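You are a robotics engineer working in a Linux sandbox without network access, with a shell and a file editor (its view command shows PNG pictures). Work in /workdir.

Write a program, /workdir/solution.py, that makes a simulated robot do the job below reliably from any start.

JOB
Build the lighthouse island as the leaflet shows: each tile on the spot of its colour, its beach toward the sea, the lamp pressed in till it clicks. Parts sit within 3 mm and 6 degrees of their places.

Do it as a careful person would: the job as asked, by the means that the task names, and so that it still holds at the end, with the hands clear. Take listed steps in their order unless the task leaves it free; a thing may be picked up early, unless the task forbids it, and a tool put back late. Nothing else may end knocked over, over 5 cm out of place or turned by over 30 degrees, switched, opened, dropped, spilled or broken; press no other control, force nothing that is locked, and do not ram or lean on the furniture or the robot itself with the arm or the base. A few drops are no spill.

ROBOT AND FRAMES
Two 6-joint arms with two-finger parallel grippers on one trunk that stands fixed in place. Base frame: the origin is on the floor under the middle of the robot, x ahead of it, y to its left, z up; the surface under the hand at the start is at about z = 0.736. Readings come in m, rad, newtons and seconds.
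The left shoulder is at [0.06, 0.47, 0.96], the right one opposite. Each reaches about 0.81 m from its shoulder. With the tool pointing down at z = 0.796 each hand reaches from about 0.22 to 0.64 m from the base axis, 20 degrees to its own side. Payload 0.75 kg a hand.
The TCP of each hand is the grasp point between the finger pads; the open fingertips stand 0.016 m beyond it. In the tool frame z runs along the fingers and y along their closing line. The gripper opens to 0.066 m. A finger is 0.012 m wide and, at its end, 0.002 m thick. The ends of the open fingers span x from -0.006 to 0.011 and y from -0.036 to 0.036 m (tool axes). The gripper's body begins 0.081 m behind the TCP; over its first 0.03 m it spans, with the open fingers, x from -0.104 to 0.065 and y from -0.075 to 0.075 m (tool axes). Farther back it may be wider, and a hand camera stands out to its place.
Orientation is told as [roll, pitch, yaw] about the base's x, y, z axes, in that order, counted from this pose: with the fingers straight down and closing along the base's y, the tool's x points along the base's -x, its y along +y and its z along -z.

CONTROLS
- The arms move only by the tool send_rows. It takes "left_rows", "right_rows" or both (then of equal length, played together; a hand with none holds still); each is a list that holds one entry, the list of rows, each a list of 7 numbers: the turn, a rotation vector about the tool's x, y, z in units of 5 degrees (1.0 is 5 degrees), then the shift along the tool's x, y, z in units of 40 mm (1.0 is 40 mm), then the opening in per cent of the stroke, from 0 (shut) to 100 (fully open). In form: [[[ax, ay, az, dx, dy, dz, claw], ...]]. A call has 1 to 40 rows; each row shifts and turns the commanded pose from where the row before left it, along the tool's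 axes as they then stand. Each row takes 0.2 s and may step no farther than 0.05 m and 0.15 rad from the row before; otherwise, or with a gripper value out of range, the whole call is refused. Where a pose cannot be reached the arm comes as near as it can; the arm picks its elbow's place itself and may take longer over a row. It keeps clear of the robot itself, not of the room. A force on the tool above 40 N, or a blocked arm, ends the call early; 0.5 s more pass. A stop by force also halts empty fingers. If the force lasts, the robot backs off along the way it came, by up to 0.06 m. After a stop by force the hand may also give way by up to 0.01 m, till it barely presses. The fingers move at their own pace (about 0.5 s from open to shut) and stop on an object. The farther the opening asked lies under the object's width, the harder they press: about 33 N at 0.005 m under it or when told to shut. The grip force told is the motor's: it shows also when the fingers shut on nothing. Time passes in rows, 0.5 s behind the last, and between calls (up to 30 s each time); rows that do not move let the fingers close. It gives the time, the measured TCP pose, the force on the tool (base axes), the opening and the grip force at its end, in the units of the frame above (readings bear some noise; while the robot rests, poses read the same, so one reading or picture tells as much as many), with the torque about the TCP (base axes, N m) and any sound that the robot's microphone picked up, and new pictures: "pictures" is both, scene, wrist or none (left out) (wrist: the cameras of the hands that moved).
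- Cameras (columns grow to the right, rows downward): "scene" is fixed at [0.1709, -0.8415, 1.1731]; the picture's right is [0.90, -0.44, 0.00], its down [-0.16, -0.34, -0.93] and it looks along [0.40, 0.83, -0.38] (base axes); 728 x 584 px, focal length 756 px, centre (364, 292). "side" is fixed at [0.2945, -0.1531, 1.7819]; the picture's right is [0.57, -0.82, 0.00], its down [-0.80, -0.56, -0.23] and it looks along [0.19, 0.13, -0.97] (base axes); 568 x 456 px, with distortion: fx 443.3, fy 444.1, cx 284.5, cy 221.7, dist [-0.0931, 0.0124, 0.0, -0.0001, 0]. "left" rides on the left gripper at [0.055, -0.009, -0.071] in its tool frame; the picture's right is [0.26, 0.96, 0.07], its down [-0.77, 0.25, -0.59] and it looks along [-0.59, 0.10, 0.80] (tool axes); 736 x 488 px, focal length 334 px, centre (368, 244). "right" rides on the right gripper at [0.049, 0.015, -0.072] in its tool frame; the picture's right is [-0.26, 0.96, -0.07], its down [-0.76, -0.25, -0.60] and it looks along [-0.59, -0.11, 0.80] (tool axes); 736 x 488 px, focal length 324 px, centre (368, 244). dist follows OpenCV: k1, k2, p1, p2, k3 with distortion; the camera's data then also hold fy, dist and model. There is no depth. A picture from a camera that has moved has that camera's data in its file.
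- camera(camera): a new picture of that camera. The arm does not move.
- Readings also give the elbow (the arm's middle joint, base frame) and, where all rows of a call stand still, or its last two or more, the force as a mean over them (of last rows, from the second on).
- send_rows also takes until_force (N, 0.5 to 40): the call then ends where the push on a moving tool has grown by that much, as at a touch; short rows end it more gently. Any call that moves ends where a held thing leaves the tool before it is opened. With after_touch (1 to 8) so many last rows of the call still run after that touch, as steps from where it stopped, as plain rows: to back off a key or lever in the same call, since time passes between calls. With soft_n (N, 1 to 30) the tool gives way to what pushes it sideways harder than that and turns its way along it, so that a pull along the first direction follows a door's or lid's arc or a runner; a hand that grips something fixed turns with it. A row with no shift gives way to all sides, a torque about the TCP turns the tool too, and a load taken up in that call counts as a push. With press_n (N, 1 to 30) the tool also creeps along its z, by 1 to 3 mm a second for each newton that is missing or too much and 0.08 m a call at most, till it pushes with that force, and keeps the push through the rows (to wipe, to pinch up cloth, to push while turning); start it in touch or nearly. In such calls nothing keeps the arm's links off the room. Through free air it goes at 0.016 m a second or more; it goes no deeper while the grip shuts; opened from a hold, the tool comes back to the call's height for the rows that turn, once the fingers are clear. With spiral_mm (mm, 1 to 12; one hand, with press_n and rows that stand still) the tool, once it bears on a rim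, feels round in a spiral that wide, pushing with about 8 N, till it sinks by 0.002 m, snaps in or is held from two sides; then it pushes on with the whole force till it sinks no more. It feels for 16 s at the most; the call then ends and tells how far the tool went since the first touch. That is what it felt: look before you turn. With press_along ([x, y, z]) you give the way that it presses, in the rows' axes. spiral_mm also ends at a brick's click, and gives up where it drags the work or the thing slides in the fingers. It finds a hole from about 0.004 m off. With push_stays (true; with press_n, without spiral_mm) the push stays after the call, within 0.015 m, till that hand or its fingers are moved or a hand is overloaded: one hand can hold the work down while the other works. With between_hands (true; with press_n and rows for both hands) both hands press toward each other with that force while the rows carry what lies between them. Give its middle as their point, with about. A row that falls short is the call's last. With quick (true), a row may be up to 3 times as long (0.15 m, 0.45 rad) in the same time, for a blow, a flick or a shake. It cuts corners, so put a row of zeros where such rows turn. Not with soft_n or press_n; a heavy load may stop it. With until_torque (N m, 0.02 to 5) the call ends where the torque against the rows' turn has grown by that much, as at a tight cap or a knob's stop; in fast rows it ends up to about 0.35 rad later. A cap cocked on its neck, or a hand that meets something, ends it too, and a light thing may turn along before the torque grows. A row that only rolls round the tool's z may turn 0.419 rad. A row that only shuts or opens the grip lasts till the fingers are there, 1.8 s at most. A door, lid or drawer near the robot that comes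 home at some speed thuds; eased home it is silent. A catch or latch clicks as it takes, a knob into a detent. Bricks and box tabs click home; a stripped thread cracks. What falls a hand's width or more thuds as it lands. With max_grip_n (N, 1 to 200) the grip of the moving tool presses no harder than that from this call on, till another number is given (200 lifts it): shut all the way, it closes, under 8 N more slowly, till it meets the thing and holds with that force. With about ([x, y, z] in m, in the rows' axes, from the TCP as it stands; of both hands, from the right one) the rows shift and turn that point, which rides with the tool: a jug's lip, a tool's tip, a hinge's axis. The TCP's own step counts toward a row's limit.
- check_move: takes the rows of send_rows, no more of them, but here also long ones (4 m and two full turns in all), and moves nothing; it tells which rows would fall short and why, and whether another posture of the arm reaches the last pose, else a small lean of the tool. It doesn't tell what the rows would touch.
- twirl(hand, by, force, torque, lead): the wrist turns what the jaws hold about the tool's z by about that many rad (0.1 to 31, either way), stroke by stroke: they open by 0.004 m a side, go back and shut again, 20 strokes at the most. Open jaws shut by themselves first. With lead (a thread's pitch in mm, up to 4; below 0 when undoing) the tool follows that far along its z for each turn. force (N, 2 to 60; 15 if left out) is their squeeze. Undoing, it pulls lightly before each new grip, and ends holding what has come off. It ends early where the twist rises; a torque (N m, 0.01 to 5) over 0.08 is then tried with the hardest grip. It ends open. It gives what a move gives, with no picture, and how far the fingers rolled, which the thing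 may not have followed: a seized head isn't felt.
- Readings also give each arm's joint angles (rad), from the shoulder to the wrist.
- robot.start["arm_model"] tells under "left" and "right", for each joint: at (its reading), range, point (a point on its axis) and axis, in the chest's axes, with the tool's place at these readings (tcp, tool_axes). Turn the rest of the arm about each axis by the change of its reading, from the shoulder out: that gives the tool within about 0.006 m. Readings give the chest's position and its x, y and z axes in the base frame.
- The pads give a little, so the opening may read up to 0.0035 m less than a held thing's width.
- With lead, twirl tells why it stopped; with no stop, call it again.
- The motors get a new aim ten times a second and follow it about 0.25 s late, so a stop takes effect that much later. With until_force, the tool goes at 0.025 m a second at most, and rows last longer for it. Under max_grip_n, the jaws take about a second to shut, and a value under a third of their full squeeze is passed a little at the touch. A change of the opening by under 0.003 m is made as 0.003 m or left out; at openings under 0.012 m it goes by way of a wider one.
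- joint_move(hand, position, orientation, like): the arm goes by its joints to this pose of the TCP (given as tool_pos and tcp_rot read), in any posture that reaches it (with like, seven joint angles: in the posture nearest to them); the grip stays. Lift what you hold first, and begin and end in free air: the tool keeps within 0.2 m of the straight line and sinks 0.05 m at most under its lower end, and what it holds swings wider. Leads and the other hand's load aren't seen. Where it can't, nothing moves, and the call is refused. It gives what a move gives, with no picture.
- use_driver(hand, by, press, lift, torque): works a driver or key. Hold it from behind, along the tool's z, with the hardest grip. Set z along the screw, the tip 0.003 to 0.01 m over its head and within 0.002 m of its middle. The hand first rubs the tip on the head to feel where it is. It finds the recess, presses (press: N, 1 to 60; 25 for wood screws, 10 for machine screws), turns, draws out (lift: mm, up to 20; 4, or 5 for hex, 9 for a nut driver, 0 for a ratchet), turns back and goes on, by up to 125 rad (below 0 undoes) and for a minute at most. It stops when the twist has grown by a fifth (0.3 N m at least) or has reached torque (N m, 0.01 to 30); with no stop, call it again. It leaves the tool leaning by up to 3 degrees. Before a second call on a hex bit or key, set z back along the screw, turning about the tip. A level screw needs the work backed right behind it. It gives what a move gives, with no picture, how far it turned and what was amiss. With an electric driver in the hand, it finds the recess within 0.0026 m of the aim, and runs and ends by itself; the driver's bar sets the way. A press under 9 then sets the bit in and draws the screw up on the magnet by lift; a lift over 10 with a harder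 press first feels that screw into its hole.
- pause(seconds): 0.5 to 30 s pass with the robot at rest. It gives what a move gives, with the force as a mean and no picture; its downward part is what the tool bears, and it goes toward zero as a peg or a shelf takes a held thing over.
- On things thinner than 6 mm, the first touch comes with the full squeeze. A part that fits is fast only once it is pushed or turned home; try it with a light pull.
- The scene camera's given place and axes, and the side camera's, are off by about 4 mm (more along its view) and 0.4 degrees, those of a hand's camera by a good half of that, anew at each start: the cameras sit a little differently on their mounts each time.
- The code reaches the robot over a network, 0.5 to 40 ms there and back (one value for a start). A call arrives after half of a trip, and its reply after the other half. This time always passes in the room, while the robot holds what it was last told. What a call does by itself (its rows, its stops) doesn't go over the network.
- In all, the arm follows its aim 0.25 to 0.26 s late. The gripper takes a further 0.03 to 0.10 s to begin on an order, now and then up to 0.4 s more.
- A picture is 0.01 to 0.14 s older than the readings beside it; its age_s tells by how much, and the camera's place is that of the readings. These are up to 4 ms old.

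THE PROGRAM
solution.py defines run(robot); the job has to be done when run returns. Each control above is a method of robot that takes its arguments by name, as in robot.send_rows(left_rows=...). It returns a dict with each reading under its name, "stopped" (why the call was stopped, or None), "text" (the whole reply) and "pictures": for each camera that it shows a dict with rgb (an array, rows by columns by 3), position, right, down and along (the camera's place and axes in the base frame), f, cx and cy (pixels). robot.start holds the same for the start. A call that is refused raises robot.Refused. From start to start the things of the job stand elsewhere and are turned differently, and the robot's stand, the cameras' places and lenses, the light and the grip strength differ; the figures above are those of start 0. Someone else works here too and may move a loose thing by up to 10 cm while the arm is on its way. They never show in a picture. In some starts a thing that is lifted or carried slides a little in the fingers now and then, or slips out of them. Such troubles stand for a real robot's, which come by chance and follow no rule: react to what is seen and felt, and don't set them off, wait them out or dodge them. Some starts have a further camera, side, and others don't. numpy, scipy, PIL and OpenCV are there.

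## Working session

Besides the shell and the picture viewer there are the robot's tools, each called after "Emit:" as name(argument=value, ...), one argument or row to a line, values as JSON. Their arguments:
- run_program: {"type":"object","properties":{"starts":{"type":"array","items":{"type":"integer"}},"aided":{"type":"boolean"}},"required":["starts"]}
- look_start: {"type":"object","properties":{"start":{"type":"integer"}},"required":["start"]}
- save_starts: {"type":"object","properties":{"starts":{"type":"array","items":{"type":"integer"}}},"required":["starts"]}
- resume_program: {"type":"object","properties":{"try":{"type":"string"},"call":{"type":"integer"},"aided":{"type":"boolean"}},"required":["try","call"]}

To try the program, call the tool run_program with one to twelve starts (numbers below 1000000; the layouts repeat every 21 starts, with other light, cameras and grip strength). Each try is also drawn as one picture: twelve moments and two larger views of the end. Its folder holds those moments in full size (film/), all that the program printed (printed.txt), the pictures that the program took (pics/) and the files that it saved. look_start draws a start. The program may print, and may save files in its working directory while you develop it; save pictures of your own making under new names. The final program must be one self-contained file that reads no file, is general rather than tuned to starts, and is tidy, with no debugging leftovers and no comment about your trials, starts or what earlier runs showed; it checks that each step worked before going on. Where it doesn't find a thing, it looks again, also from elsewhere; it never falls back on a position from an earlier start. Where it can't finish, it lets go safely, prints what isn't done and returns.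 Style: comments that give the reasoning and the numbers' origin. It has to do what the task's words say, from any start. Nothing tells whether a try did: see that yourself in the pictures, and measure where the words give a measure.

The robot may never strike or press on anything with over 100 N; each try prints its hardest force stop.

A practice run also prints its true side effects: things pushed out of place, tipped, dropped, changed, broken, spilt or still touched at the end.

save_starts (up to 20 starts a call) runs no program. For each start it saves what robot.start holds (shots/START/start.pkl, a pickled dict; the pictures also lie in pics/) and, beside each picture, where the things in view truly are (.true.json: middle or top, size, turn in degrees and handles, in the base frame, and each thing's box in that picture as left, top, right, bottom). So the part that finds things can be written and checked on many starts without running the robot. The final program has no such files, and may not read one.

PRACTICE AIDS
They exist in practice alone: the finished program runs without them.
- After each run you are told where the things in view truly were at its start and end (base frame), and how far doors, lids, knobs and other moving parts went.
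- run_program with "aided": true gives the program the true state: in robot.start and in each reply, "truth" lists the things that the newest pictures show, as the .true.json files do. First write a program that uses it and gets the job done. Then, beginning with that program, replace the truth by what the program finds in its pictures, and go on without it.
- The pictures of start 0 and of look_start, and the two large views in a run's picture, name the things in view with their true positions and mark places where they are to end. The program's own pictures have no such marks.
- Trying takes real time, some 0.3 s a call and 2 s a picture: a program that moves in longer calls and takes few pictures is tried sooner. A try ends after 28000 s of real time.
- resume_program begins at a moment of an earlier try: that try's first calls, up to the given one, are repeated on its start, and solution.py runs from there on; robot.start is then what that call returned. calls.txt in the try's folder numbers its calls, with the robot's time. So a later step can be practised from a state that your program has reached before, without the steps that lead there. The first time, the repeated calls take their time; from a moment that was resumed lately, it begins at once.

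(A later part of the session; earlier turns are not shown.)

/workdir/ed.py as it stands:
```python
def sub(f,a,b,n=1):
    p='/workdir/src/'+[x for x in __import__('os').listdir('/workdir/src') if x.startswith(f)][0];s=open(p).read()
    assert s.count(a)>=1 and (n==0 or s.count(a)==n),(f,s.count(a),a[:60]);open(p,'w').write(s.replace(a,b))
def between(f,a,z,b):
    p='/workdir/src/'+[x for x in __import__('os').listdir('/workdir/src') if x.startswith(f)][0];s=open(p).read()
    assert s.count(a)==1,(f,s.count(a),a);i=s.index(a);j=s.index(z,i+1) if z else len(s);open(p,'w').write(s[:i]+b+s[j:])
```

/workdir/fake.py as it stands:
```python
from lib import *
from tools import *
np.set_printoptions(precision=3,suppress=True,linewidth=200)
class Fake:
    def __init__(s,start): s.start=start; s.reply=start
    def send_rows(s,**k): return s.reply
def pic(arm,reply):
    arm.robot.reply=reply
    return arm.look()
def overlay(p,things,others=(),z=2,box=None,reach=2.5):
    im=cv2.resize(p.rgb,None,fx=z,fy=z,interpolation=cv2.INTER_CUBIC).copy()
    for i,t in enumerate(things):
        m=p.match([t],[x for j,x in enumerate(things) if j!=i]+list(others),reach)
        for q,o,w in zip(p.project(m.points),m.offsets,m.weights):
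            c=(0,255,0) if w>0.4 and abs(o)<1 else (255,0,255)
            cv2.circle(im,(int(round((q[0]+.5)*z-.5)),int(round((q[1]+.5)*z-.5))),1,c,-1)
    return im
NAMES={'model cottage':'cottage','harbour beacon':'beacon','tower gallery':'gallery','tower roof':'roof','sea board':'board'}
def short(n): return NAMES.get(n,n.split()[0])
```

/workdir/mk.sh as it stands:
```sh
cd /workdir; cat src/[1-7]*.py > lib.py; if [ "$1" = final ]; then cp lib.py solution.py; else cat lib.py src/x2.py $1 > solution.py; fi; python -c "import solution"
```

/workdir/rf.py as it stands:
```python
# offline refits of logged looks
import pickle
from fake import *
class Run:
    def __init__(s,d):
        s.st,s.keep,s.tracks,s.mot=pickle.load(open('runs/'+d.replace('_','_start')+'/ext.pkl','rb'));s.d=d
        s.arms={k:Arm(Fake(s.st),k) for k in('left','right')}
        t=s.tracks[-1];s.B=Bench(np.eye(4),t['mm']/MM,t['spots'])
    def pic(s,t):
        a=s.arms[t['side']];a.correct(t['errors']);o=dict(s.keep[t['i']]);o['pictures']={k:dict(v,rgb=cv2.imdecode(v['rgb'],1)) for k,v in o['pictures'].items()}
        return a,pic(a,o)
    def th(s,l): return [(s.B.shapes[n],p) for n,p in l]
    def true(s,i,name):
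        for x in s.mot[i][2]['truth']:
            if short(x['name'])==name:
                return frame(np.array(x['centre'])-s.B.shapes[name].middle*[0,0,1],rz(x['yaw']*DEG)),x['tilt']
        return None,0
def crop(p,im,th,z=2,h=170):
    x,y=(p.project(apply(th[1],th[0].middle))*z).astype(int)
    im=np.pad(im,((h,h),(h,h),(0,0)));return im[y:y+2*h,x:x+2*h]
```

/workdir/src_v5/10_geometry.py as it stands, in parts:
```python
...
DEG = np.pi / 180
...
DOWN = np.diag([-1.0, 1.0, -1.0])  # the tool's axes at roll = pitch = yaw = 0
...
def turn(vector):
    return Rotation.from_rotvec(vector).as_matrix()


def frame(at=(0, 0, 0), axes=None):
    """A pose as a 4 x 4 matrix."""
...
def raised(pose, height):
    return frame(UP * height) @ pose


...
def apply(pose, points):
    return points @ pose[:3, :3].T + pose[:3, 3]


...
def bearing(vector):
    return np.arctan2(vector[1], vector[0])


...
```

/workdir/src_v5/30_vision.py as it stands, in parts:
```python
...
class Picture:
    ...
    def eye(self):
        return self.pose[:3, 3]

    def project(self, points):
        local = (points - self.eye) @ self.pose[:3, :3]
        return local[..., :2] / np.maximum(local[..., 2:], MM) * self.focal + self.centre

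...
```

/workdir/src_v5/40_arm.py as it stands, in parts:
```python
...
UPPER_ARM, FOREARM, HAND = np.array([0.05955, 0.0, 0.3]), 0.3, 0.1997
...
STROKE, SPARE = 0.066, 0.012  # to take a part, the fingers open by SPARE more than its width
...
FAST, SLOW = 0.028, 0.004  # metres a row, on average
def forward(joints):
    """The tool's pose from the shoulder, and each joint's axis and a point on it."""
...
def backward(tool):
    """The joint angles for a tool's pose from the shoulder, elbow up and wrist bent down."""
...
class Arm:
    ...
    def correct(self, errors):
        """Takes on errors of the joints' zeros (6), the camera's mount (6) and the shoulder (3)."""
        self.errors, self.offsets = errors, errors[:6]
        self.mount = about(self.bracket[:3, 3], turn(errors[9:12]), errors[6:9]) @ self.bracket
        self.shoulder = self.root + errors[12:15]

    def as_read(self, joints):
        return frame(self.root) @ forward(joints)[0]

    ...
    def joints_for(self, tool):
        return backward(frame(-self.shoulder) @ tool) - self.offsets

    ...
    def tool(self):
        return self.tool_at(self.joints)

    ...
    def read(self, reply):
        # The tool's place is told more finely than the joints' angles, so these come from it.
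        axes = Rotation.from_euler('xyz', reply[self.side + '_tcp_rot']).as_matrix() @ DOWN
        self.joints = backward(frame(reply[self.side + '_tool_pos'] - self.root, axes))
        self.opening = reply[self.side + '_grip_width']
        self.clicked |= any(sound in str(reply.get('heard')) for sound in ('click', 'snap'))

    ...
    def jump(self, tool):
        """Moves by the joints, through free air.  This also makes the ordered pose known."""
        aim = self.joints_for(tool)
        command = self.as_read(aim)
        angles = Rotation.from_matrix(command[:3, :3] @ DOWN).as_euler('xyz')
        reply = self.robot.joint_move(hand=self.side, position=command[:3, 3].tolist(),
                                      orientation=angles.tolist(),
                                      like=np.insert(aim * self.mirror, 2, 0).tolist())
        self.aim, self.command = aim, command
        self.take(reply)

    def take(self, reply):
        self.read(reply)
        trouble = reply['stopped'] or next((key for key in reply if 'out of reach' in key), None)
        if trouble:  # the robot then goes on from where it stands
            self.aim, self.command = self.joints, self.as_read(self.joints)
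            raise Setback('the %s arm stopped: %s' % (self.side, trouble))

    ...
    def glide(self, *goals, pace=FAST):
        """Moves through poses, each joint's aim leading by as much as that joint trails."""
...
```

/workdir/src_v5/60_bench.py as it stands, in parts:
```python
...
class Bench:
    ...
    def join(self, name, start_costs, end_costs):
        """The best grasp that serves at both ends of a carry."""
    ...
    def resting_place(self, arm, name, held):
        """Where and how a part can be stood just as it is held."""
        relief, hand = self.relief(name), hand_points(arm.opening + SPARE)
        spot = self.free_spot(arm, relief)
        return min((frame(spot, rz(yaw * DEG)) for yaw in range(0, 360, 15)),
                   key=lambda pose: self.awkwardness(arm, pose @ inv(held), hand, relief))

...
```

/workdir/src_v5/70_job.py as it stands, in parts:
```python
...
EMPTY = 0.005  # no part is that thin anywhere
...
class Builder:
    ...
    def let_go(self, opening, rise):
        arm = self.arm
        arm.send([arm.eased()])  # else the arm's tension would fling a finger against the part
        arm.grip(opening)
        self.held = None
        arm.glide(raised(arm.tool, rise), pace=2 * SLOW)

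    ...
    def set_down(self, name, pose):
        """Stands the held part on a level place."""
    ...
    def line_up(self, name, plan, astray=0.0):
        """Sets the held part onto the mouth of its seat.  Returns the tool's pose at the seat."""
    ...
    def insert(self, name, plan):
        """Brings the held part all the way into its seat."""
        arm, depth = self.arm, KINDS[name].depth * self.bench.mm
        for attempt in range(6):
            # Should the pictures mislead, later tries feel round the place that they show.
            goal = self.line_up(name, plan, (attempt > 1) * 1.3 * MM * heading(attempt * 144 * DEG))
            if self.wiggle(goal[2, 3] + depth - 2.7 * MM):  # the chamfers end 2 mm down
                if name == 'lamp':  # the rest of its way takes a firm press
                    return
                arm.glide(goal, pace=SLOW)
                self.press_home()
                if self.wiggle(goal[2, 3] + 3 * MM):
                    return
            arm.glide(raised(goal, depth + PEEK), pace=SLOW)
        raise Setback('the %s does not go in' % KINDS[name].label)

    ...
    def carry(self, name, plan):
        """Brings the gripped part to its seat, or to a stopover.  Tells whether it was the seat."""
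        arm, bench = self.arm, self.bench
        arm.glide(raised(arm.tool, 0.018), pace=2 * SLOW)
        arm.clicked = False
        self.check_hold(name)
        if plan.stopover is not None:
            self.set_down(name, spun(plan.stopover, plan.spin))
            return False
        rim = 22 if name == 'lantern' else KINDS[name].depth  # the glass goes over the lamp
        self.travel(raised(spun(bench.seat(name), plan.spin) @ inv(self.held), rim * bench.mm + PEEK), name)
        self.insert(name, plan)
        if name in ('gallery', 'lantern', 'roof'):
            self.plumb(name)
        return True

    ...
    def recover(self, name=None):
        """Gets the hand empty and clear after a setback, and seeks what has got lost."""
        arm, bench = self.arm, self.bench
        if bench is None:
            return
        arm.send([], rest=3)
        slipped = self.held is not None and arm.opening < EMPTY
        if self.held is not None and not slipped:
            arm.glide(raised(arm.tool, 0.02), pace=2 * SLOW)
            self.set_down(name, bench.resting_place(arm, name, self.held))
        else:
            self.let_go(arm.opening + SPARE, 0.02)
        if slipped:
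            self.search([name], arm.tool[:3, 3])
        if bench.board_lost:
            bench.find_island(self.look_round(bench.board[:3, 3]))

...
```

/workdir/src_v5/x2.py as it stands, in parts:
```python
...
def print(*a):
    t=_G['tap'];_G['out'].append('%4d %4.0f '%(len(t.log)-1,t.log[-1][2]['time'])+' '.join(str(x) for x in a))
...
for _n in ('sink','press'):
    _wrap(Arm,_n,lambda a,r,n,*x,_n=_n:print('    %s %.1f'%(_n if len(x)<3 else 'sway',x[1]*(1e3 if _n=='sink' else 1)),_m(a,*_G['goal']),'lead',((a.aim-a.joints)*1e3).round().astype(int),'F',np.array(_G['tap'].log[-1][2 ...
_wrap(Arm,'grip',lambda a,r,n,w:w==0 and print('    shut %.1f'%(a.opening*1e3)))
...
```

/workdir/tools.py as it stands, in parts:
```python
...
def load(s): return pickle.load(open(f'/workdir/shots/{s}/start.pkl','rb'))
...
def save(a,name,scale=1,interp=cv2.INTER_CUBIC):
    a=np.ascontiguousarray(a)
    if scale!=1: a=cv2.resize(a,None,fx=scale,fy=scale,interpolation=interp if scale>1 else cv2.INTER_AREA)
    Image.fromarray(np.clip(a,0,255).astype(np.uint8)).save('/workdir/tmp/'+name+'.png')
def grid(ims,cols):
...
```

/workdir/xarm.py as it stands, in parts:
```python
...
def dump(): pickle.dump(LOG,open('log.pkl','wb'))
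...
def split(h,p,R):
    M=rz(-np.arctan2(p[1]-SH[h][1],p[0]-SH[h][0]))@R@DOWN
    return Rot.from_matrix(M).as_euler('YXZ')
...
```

```bash
cd /workdir && export OMP_NUM_THREADS=1; python - <<'E'
from ed import *
sub('70','''        self.insert(name, plan)
''','''        if name == 'lamp':  # it takes a firm press rather than a wiggle
            self.line_up(name, plan)
        else:
            self.insert(name, plan)
''')
sub('70','''                if name == 'lamp':  # the rest of its way takes a firm press
                    return
''','')
E
cat > aims.py <<'E'
# reconstruct the joint aims and measured joints of each call
from rf import *
def aims(d):
    R=Run(d);cmd={};out=[]
    for i,(n,k,o) in enumerate(R.mot):
        if n=='start': out.append(None);continue
        if n=='joint_move': s=k['hand'];cmd[s]=frame(k['position'],Rotation.from_euler('xyz',k['orientation']).as_matrix()@DOWN);rows=[]
        else:
            s='left' if 'left_rows' in k else 'right';rows=k[s+'_rows'][0]
            for r in rows: cmd[s]=cmd[s]@frame(np.array(r[3:6])*.04,turn(np.array(r[:3])*5*DEG))
        a=R.arms[s];a.read(o)
        if o['stopped']: cmd[s]=a.as_read(a.joints)
        out.append((s,len(rows),backward(frame(-a.root)@cmd[s]),a.joints.copy()))
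    return R,out
if __name__=='__main__':
    import sys
    R,A=aims(sys.argv[1]);np.set_printoptions(precision=1,formatter={'float':'{:5.1f}'.format})
    for x in sys.argv[2:]:
        a,b=map(int,x.split('-'))
        for i in range(a,b+1): print(i,A[i][0][0],'%2d'%A[i][1],'daim',(A[i][2]-A[i-1][2])[[0,1,2,4]]*1e3,'dq',(A[i][3]-A[i-1][3])[[0,1,2,3,4]]*1e3,'lead',(A[i][2]-A[i][3])[[0,1,2,3,4]]*1e3)
E
grep -n "poise 8" runs/018_start23/dbg.txt | cut -c1-110 | head -8; python aims.py 018_23 359-368 459-467
```

```text
124: 228  467     poise 8 [1.6 0.4 2.4 0.2 0.1] -> [ 0.4 -0.3  0.8  0.1  0.3]
141: 257  511     poise 8 [-0.8  0.7 -0.2 -0.   0.6] -> [ 0.3  0.3  3.2 -0.1  0.5]
157: 284  560     poise 8 [-2.1 -2.4  5.9  0.1  0.9] -> [ 0.3 -0.5  5.3 -0.3  1. ]
184: 335  661     poise 8 [-1.9 -4.4  1.5  0.1  0.8] -> [1.6 0.8 3.5 0.2 1.5]
199: 368  714     poise 8 [-2.8 -3.7  0.6 -0.4  0.7] -> [-1.1 -1.9  2.8  0.   0.9]
211: 388  741     poise 8 [-4.  -1.8  1.2 -0.3  0.5] -> [ 1.5 -1.1  1.8 -0.1  1.1]
227: 416  791     poise 8 [-1.2 -0.2  1.4 -0.2  0.1] -> [ 0.2 -0.4  1.2 -0.3  0.6]
257: 469  886     poise 8 [ 2.6 -5.9  2.1 -0.3  1.3] -> [-0.5 -1.3  1.9  0.4  0.6]
359 l  1 daim [  0.0   0.0   0.0   0.0] dq [  0.0   0.0   0.0   0.0   0.0] lead [ -0.0 -11.6  26.6 -22.4 -14.6]
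360 l  6 daim [ -9.1 -29.8   9.3 -30.1] dq [ -7.5  -0.5  10.4  17.1 -37.1] lead [ -1.6 -41.0  25.5 -19.2  -7.6]
361 l  3 daim [ -4.6  -3.4  -0.0  15.6] dq [ -3.7  -4.5  15.6  -0.6   1.1] lead [ -2.4 -39.9   9.8 -18.6   6.9]
362 l  3 daim [ -2.5  -5.3   0.0 -21.9] dq [ -2.7   0.3  -9.7   0.6  -2.4] lead [ -2.2 -45.5  19.6 -19.2 -12.6]
363 l  3 daim [ -0.0  -0.0   0.0  16.6] dq [ -0.7  -0.2   0.5   2.9   1.4] lead [ -1.6 -45.3  19.1 -22.1   2.6]
364 l  3 daim [ -1.4  -0.0  -0.0   2.4] dq [  0.1  -0.1   3.5  -0.2  -0.3] lead [ -3.0 -45.1  15.5 -21.9   5.2]
365 l  3 daim [ -1.4  -4.0   0.0  -0.0] dq [ -1.4  -0.5   0.7  -0.1  -0.3] lead [ -3.1 -48.6  14.8 -21.8   5.5]
366 l  3 daim [  0.0  -3.9   0.0   0.0] dq [ -1.1   0.5  -3.6  -0.7   9.1] lead [ -2.0 -52.9  18.4 -21.1  -3.6]
367 l  3 daim [ 10.0  -0.0  -0.0 -11.7] dq [  5.0  -1.2  -2.5   0.8  -8.8] lead [  3.0 -51.7  20.9 -21.9  -6.4]
368 l  3 daim [ -5.9   0.0  -0.0  10.0] dq [  0.1  -2.3   3.1  -0.1  -1.3] lead [ -3.0 -49.4  17.8 -21.8   4.9]
459 r 28 daim [711.5   0.6 -47.1  13.5] dq [707.1 -45.9 -56.3 -50.4  20.8] lead [ -0.3 -22.8  -8.4 -14.6   1.8]
460 r  1 daim [  0.0   0.0   0.0   0.0] dq [  0.0   0.0   0.0   0.0   0.0] lead [ -0.3 -22.8  -8.4 -14.6   1.8]
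461 r  7 daim [-18.3  12.7   8.3 -32.8] dq [-11.2   8.1   0.5  24.7 -16.4] lead [ -7.4 -18.2  -0.6 -17.1 -14.5]
462 r  3 daim [ -6.4  -0.0   0.0  -5.3] dq [ -2.0   0.8  -0.6   1.0  -4.8] lead [-11.8 -19.0   0.0 -18.1 -14.9]
463 r  3 daim [ -5.0  -0.0   0.0  -2.6] dq [ -7.3   8.7   0.6  -3.0  -7.4] lead [ -9.5 -27.8  -0.6 -15.1 -10.1]
464 r  3 daim [ 15.9 -25.0   0.0  19.2] dq [  1.8   0.5   6.2   3.5  -2.8] lead [  4.6 -53.3  -6.9 -18.6  12.0]
465 r  3 daim [-10.4  -8.7   0.0  -0.0] dq [ -0.4   0.3  -0.9   0.1   1.6] lead [ -5.4 -62.2  -6.0 -18.7  10.4]
466 r  3 daim [ -1.7  -8.6   0.0   0.0] dq [ -1.9  -5.2   3.2   1.3   3.3] lead [ -5.2 -65.6  -9.2 -20.0   7.1]
467 r  3 daim [ -0.0  -6.7   0.0 -16.7] dq [ -0.1  -4.7   1.6  -1.6  -4.5] lead [ -5.1 -67.6 -10.8 -18.4  -5.1]
```

```bash
cd /workdir && export OMP_NUM_THREADS=1; cat > t19.py <<'E'
from aims import *
import glob
out={}
for p in sorted(glob.glob('runs/01[348]_*')):
    d=p[5:].replace('start','');R,A=aims(d);rows={'left':[],'right':[]};cmd={}
    for i,(n,k,o) in enumerate(R.mot):
        if not i: continue
        s=A[i][0];a=R.arms[s]
        if n=='joint_move': cmd[s]=A[i];continue
        T=a.as_read(cmd[s][2]);path=[cmd[s][2]]
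        for r in k[s+'_rows'][0]:
            T=T@frame(np.array(r[3:6])*.04,turn(np.array(r[:3])*5*DEG));path.append(backward(frame(-a.root)@T))
        rows[s].append(dict(i=i,path=np.array(path),q0=cmd[s][3],q=A[i][3],look=i in R.keep,F=o[s+'_wrist_force'],stop=o['stopped']));cmd[s]=A[i]
    out[d]=rows
pickle.dump(out,open('tmp/aims.pkl','wb'))
E
python t19.py; cat > t20.py <<'E'
from rf import *
D=pickle.load(open('tmp/aims.pkl','rb'))
def lev(q,l):
    T,ln=forward(q);ax,c=ln.transpose(1,0,2);return np.cross(ax,apply(T,np.array([0,0,l-HAND]))-c)[:,2]
np.set_printoptions(formatter={'float':'{:6.1f}'.format})
for d,rows in D.items():
  if d[:3]=='013': continue
  for s in ('left','right'):
    R=rows[s];L=[r for r,n in zip(R,R[1:]) if n['look'] and len(r['path'])>7 and not r['stop']]
    line=''
    for j in range(5):
        S=[r for r in L if abs(r['path'][-1,j]-r['path'][-6,j])>.015 and abs(r['q']-r['q0'])[j]>.01]
        X=np.array([[np.sign(r['path'][-1,j]-r['path'][-6,j]),lev(r['q'],.1)[j]/[1,.3,.3,.03,.03][j]] for r in S]);y=np.array([r['path'][-1,j]-r['q'][j] for r in S])*1e3
        c=np.linalg.solve(X.T@X+1e-3*np.eye(2),X.T@y);line+=' | %4.1f %5.1f (%.1f)'%(*c,np.std(y-X@c))
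    if s=='left' or d[:3]=='018': print(d,s[0],line)
E
python t20.py
```

```text
014_10 l  |  3.2   0.0 (2.6) | 21.4  16.1 (4.2) |  6.4   2.9 (6.9) |  3.3   1.8 (4.3) |  3.7   4.1 (5.3)
014_11 l  |  4.0   0.0 (1.6) | 20.8  13.9 (3.0) |  7.1   7.3 (4.9) |  4.1   2.5 (1.5) |  2.9   0.5 (2.1)
014_12 l  |  2.5   0.0 (1.1) | 21.7  15.6 (4.7) | 10.3  13.9 (7.0) |  3.0   2.7 (2.7) |  1.3  -6.7 (5.9)
014_13 l  |  3.1   0.0 (2.6) | 19.0  14.0 (4.0) |  3.5   9.7 (4.5) |  1.7   3.1 (2.4) |  1.4  -1.6 (4.5)
014_14 l  |  3.3   0.0 (1.2) | 21.3  16.2 (2.9) |  6.7   5.4 (5.1) |  3.0   4.1 (2.4) |  5.0   3.0 (3.5)
014_15 l  |  2.5   0.0 (1.3) | 21.2  12.7 (8.9) |  7.6   9.7 (4.9) |  2.9   3.7 (4.7) |  3.2   3.7 (8.2)
014_16 l  |  2.7   0.0 (1.2) | 23.1  17.5 (3.4) |  8.3   2.5 (3.5) |  3.4   0.6 (2.2) |  3.0   5.5 (4.5)
014_17 l  |  4.6   0.0 (2.4) | 21.4  19.1 (5.7) |  9.9   3.0 (6.0) |  4.5   0.4 (1.5) |  4.0  -0.0 (4.0)
014_18 l  |  3.1   0.0 (1.4) | 19.7  15.1 (3.5) |  8.4   7.3 (5.5) |  3.7   3.3 (2.9) |  2.6   1.1 (4.0)
014_19 l  |  4.0   0.0 (1.9) | 19.9  16.4 (3.3) |  7.8   7.2 (4.4) |  3.8   2.6 (1.3) |  3.5  -0.2 (3.6)
018_21 l  |  2.5   0.0 (1.6) | 20.1  15.5 (3.4) |  7.0   6.4 (4.8) |  1.9   3.0 (2.2) |  3.2  -2.3 (4.9)
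018_21 r  |  2.8   0.0 (1.9) | 18.9  14.0 (3.2) |  6.6   4.5 (6.3) | -0.3   3.1 (2.5) |  4.8   1.1 (4.7)
018_22 l  |  2.9   0.0 (1.4) | 22.2  15.6 (3.1) |  6.5   8.1 (4.0) |  1.0   3.4 (3.1) |  3.8   0.7 (4.6)
018_22 r  |  2.3   0.0 (0.9) | 20.3  14.0 (4.1) |  5.8  11.9 (8.8) |  1.8   2.8 (2.9) |  1.8  -1.0 (5.5)
018_23 l  |  2.7   0.0 (2.6) | 21.4  11.1 (9.9) |  6.1   1.9 (9.1) |  8.8  -6.6 (10.1) |  2.9   4.1 (6.9)
018_23 r  |  2.9   0.0 (2.2) | 17.9  20.7 (13.5) |  8.6  13.7 (6.1) |  1.9   1.4 (5.3) |  1.8  -4.0 (6.2)
018_24 l  |  2.4   0.0 (1.0) | 21.6  15.1 (3.8) |  6.6   5.7 (4.9) |  1.1   2.3 (2.7) |  2.0   2.4 (4.5)
018_24 r  |  2.5   0.0 (1.0) | 20.7  12.9 (2.6) |  6.9  14.0 (5.4) |  1.2   1.7 (2.3) |  2.5  -2.4 (4.7)
018_25 l  |  3.2   0.0 (1.2) | 19.2  12.3 (7.8) |  6.3   4.9 (5.2) | -0.7   5.6 (6.1) |  2.7   1.0 (4.1)
018_25 r  |  2.8   0.0 (1.1) | 15.9  19.6 (8.9) |  8.7   4.7 (6.3) |  5.1   7.5 (7.4) |  4.7   0.5 (4.2)
018_26 l  |  2.7   0.0 (1.7) | 20.3  16.0 (4.6) |  8.9   4.0 (5.9) |  4.3   2.2 (2.6) |  5.0   6.0 (5.1)
018_26 r  |  3.4   0.0 (0.9) | 21.3  14.7 (2.6) |  6.6   5.4 (4.7) |  3.6   3.0 (2.5) |  3.8   2.3 (3.4)
018_27 l  |  3.0   0.0 (1.2) | 20.7  13.4 (3.3) |  6.8  12.3 (5.2) |  4.6   4.1 (1.9) |  4.1  -1.8 (5.3)
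018_27 r  |  2.4   0.0 (0.6) | 21.2  15.8 (2.6) |  6.8   7.0 (4.7) |  3.0   1.9 (2.1) |  2.5  -0.8 (4.7)
018_28 l  |  2.8   0.0 (1.9) | 21.2  16.5 (4.5) | 10.0   4.6 (6.5) |  1.4   3.6 (3.4) |  5.0   1.5 (4.7)
018_28 r  |  2.2   0.0 (1.7) | 19.9  15.4 (3.6) | 11.4   7.7 (6.5) |  1.6   5.5 (3.0) |  4.8   2.0 (4.9)
018_32 l  |  3.8   0.0 (1.4) | 22.3  14.6 (3.4) |  7.0   7.6 (4.7) |  4.2   2.7 (3.3) |  3.0   3.3 (5.6)
018_32 r  |  3.2   0.0 (0.7) | 21.4  14.7 (3.0) |  5.8   6.0 (3.8) |  0.2   1.4 (1.9) |  1.8   3.2 (4.4)
018_39 l  |  2.6   0.0 (1.4) | 19.3  14.7 (4.2) |  9.8  13.1 (4.7) |  3.0   2.8 (2.9) |  2.3  -3.4 (5.4)
018_39 r  |  3.4   0.0 (1.6) | 19.0  15.1 (3.4) |  6.7   1.5 (4.7) |  4.4   2.3 (2.9) |  5.4   4.3 (5.2)
```

```bash
cd /workdir && export OMP_NUM_THREADS=1; grep -h -A12 "held thing" runs/018_start25/dbg.txt | cut -c1-330 | head -24; python - <<'E'
from rf import *
D=pickle.load(open('tmp/aims.pkl','rb'))
np.set_printoptions(formatter={'float':'{:4.0f}'.format})
for d,s in (('018_23','right'),('018_23','left'),('018_25','right')):
    R=D[d][s];print(d,s,[r['i'] for r in R if r['stop']])
    L=[r for r,n in zip(R,R[1:]) if n['look'] and len(r['path'])>7]
    print(' '.join('%d:%.0f/%.0f'%(r['i'],*(r['path'][-1]-r['q'])[[3,5]]*1e3) for r in L))
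E
```

```text
 178  424 !! {'stopped': 'stopped in row 4 (left hand): the held thing left the tool; the commanded pose is now the measured one', 'stopped in row 4 (left hand)': 'the held thing left the tool; the commanded pose is now the measured one'}
 178  424 setback: the left arm stopped: stopped in row 4 (left hand): the held thing left the tool; the commanded pose is now the measured one
 182  429   SEARCH ['crag']
 191  448     like 0.26 [411.6 408.4 759.5] tilt 0
 191  448     like 0.61 [406.9 310.9 760.3] tilt 0
 191  448     like 0.20 [410.6 408.3 760.1] tilt 4
 191  448     like 0.61 [406.9 310.9 760.4] tilt 0
 191  448 BEGIN crag
 194  459     see_part crag q0.59 n340 [-0.1 -0.4 -0.5 -0.1  0.  -0.6]
 196  463     see_part crag q0.59 n351 [-0.2 -0.   0.1 -0.1 -0.   0.3]
 199  466     poise 3 [-1.6 -0.3  4.8  0.   0.8] -> [ 0.8  0.3 -0.3  0.3  0.6]
 200  468     shut 18.5
 200  468   picked cost 0.08 w19.5 tilt10  [-0.4 -0.6  0.5  0.5 -0.1  0.5]
 201  469 !! {'stopped': 'stopped in row 6 (left hand): the held thing left the tool; the commanded pose is now the measured one', 'stopped in row 6 (left hand)': 'the held thing left the tool; the commanded pose is now the measured one'}
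 201  469 setback: the left arm stopped: stopped in row 6 (left hand): the held thing left the tool; the commanded pose is now the measured one
 205  475   SEARCH ['crag']
 214  494     like 0.22 [411.5 408.4 759.4] tilt 0
 214  494     like 0.61 [408.8 308.  760. ] tilt 0
 214  494     like 0.22 [411.4 408.4 759.5] tilt 1
 214  494     like 0.62 [408.8 308.  760.1] tilt 1
 214  494 BEGIN crag
 217  505     see_part crag q0.60 n345 [-0.3 -0.3 -0.3 -0.1  0.  -0.3]
 219  508     see_part crag q0.59 n343 [-0.3 -0.  -0.1  0.  -0.   0.1]
 220  510     poise 1 [-0.7 -0.4  2.9 -0.   0.3] -> [-0.5 -0.5  1.3 -0.1  0.3]
018_23 right []
3:-0/-1 5:7/-6 7:-4/6 11:-2/5 13:-11/7 15:-2/6 17:1/1 19:-1/-5 21:-1/-0 23:-3/9 50:5/-9 52:5/-3 59:-3/6 62:4/-5 64:6/-3 70:-3/4 447:4/-0 449:4/2 459:-15/9 475:-12/4 481:1/-8 493:-24/5 508:-16/-3 511:3/4 513:6/-2 524:-19/4 538:-20/-2 541:-5/-1 543:3/-10 552:-22/9 572:-26/12 593:-13/1 596:8/-1 598:6/5 606:-22/14 627:-5/4 629:-1/-3 638:-20/9 659:-19/5 662:-4/-1 664:-0/-4 669:-19/9 684:-18/2
018_23 left [128]
26:2/-3 28:7/-1 30:2/-2 32:-4/2 36:-1/-0 38:-7/8 40:2/-8 42:-0/-1 44:0/1 46:-0/-2 74:6/-8 76:3/2 80:4/-9 93:-1/-5 96:3/-3 98:-2/-0 104:1/-5 116:-4/5 119:1/-4 121:3/-10 136:-3/6 138:2/8 140:-4/2 143:-2/1 145:2/-4 152:-23/10 165:-33/21 181:-28/17 200:-25/19 214:-18/4 217:-14/5 219:-10/3 231:-19/8 247:-30/17 264:-20/12 267:0/-0 269:-6/2 290:-15/8 294:2/-3 296:-0/3 305:5/-8 310:-0/7 312:4/2 314:-5/5 317:-6/7 319:-4/8 325:-10/-1 341:-19/2 344:-13/9 346:-3/-3 378:-30/12 395:-18/8 401:-0/-2 406:-16/8 422:-25/17 425:-6/7 427:-5/11 432:-19/9 443:-25/17
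018_25 right []
3:-8/4 5:4/-4 7:-0/1 11:3/-3 13:-3/3 15:-0/-4 17:2/-1 19:-0/-5 21:1/-7 23:-0/1 360:-22/9 362:-12/2 374:-35/12 390:-17/-1 393:-22/11 395:-19/1 404:-31/14 415:-18/-1 418:-1/-3 420:-9/6 425:-26/9 442:-20/7 445:-16/5 447:-14/1 470:-16/8 473:-17/7 475:-22/16 483:-14/8 500:7/-4 502:12/-9 508:-24/8 519:-15/-2 522:-8/2 524:-10/9 532:-16/6 548:-19/7
```

```bash
cd /workdir && export OMP_NUM_THREADS=1; python - <<'E'
from ed import *
sub('40','''        aim = self.joints_for(tool)
        command = self.as_read(aim)''','''        aim = self.joints_for(tool) + self.leads.mean(0)
        command = self.as_read(aim)''')
sub('40',"# the robot then goes on from where it stands","# the robot then goes on from about where it stands")
between('70',"        slipped = self.held is not None","        if slipped:\n",'''        slipped = self.held is not None and arm.opening < EMPTY
        if self.held is None or slipped:
            self.let_go(arm.opening + SPARE, 0.02)
        else:
            arm.glide(raised(arm.tool, 0.02), pace=2 * SLOW)
        for each in self.arms.values():
            each.jump(each.tool)  # a stop changes the ordered poses of both arms
        if self.held is not None:
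            self.set_down(name, bench.resting_place(arm, name, self.held))
''')
E
ls -t tmp pics | head -60 | tr '\n' ' '; ls runs | head -12 | tr '\n' ' '
```

```text
tmp: aims.pkl rp a.png a.txt sm.txt right.pkl h.txt trays16.pkl trays15.pkl trays13.pkl trays7.pkl trays5.pkl trays3.pkl trays2.pkl trays1.pkl det.txt found16.pkl found15.pkl found13.pkl found7.pkl found5.pkl found3.pkl found2.pkl found1.pkl cal16.pkl cal15.pkl cal13.pkl cal7.pkl cal5.pkl cal3.pkl cal1.pkl cal2.pkl obs_cottage.pkl obs_garden.pkl obs_heath.pkl obs_crag.pkl obs_forest.pkl obs_field.pkl obs_harbour.pkl obs_rock.pkl obs_roof.pkl obs_lantern.pkl obs_lamp.pkl obs_gallery.pkl obs_slim.pkl obs_red.pkl obs_wide.pkl obs_beacon.pkl D.pkl boardobs.pkl c.png b.png  pics: 002_start0 003_start0 004_start0 005_start0 006_start0 007_start0 008_start0 009_start1 009_start13 009_start15 009_start16 009_start2 
```

```bash
cd /workdir && export OMP_NUM_THREADS=1; ls tmp | grep -v pkl | tr '\n' ' '; python - <<'E'
import cv2,glob,numpy as np
S=[]
for f in glob.glob('runs/00[1-9]_*/pics/*.png'):
    if 'left' in f or 'right' in f:
        a=cv2.imread(f)[::6,::6].astype(int);S.append((((a.min(2)>185)&(np.ptp(a,axis=2)<35)).mean(),f))
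print(sorted(S)[-12:])
E
```

```text
a.png a.txt b.png c.png det.txt h.txt rp sm.txt [(np.float64(0.20473924251437636), 'runs/006_start0/pics/084_right.png'), (np.float64(0.2059290105096173), 'runs/009_start5/pics/041_left.png'), (np.float64(0.20900257783065634), 'runs/009_start16/pics/047_left.png'), (np.float64(0.21207614515169543), 'runs/006_start0/pics/073_right.png'), (np.float64(0.21286932381518936), 'runs/005_start0/pics/145_left.png'), (np.float64(0.21395994447749356), 'runs/005_start0/pics/206_right.png'), (np.float64(0.22952607574856237), 'runs/009_start5/pics/038_left.png'), (np.float64(0.23983739837398374), 'runs/006_start0/pics/068_right.png'), (np.float64(0.2728534602419195), 'runs/005_start0/pics/146_left.png'), (np.float64(0.309835415427325), 'runs/002_start0/pics/014_left.png'), (np.float64(0.4517152488598057), 'runs/005_start0/pics/178_right.png'), (np.float64(0.4767995240928019), 'runs/005_start0/pics/177_right.png')]
```

```bash
cd /workdir && python - <<'E'
import cv2,numpy as np
ims=[cv2.resize(cv2.imread('runs/005_start0/pics/%d_right.png'%i)[::-1,::-1],None,fx=1.7,fy=1.7,interpolation=cv2.INTER_CUBIC) for i in (177,178)]
cv2.imwrite('tmp/a.png',np.vstack(ims))
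E
```

```text
(no output)
```

View /workdir/tmp/a.png

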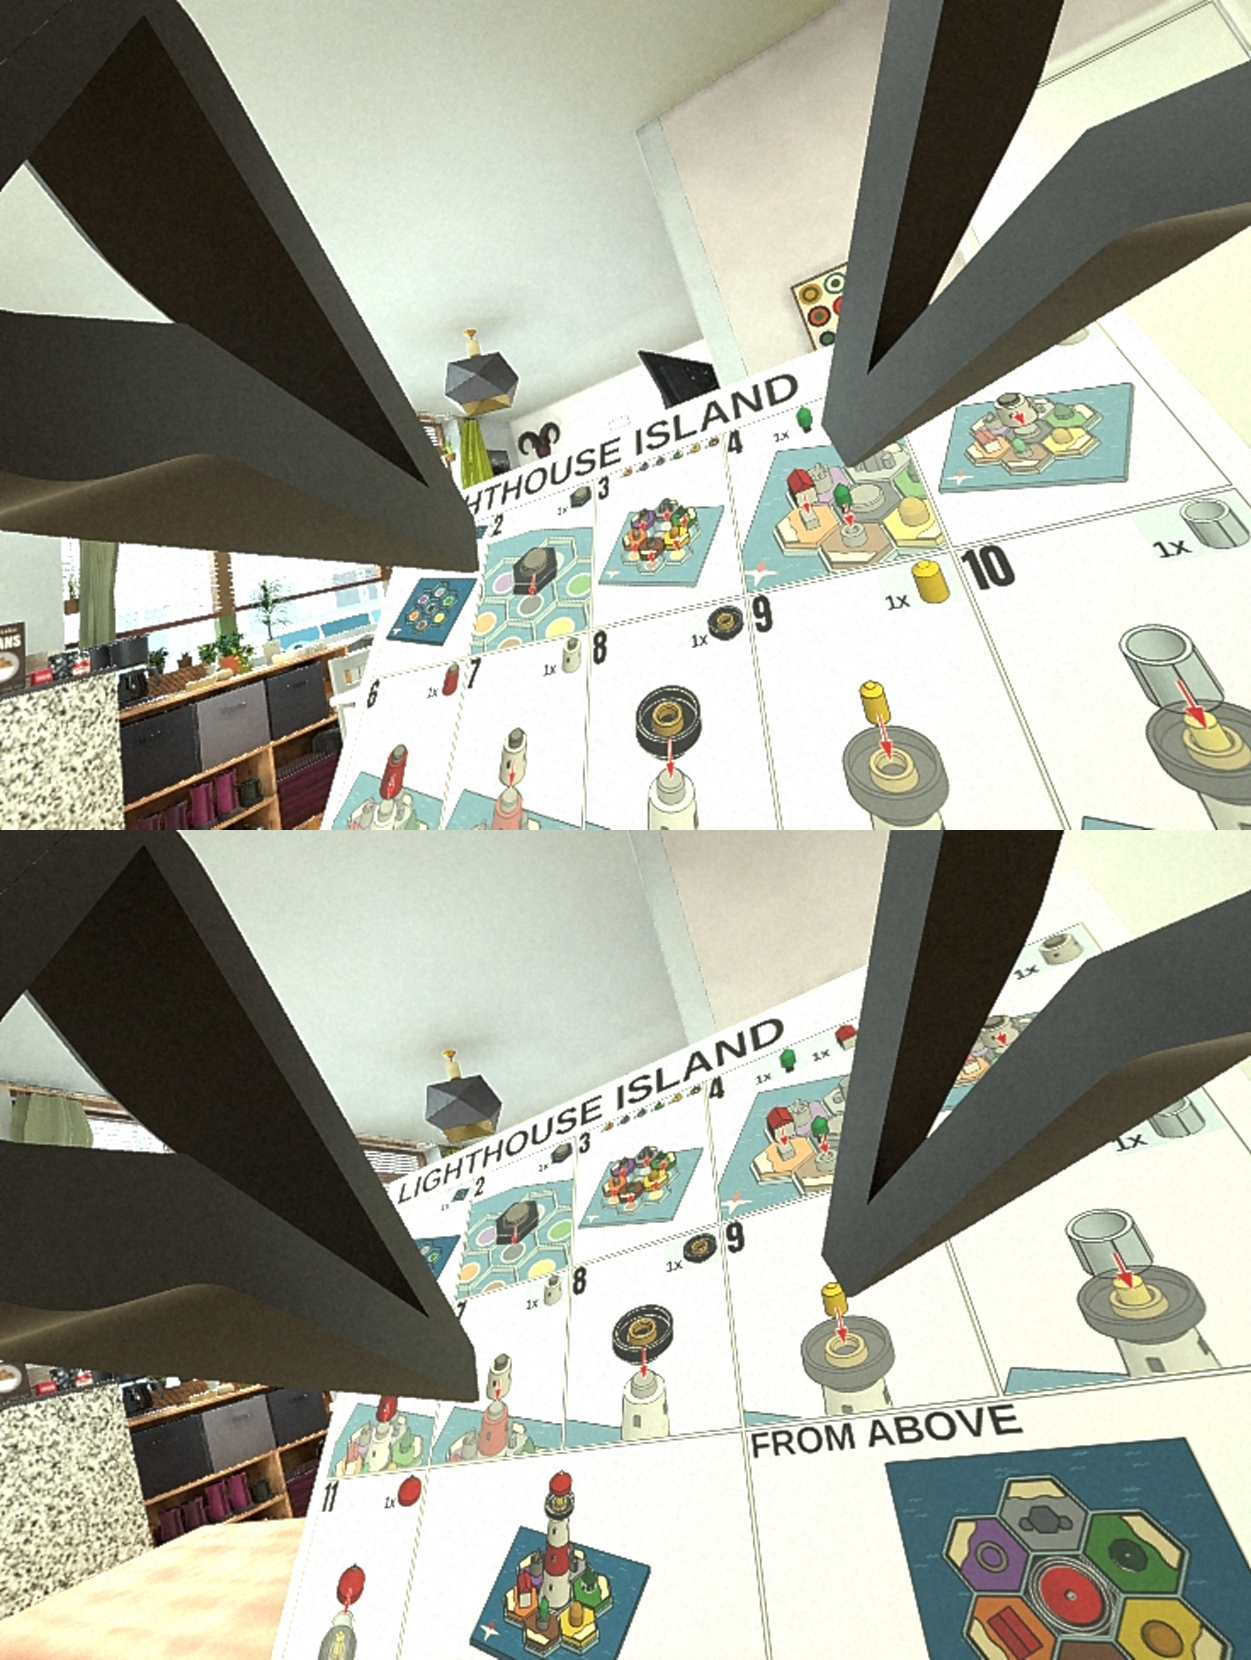

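```bash
cd /workdir && export OMP_NUM_THREADS=1; sh mk.sh; cat > t21.py <<'E'
from rf import *
best={}
for d in ('018_22','018_24','018_26','018_27','018_28','018_32','018_39'):
    R=Run(d);err={t['side']:t['errors'] for t in R.tracks}
    for i in sorted(R.keep):
        s=list(R.keep[i]['pictures'])[0];a=R.arms[s];a.correct(err[s]);a.read(R.keep[i]);cam=a.tool@a.mount
        for n in ('cottage','wide','slim'):
            T,_=R.true(i,n)
            if T is None: continue
            c=apply(T,R.B.shapes[n].middle);v=(cam[:3,3]-c)@T[:3,:3];l=apply(inv(cam),c)
            if l[2]<.03 or abs(l[0]/l[2])>.9 or not -.65<l[1]/l[2]<-.15: continue
            k=(n,int(round(bearing(v)/DEG/45))%8);sc=norm(v[:2])/norm(v)**1.7
            if sc>best.get(k,(0,))[0]:
                p=R.pic(dict(side=s,i=i,errors=err[s]))[1];x,y=p.project(c).astype(int);h=int(R.B.shapes[n].size*1.35*p.focal/l[2])
                best[k]=(sc,cv2.resize(np.pad(p.rgb,((h,h),(h,h),(0,0)))[y:y+2*h,x:x+2*h][::-1,::-1],(170,170),interpolation=cv2.INTER_CUBIC))
save(grid([best.get((n,k),(0,np.zeros((170,170,3),'u1')))[1] for n in ('cottage','wide','slim') for k in range(8)],8),'a',1)
E
python t21.py
```

```text
(no output)
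```

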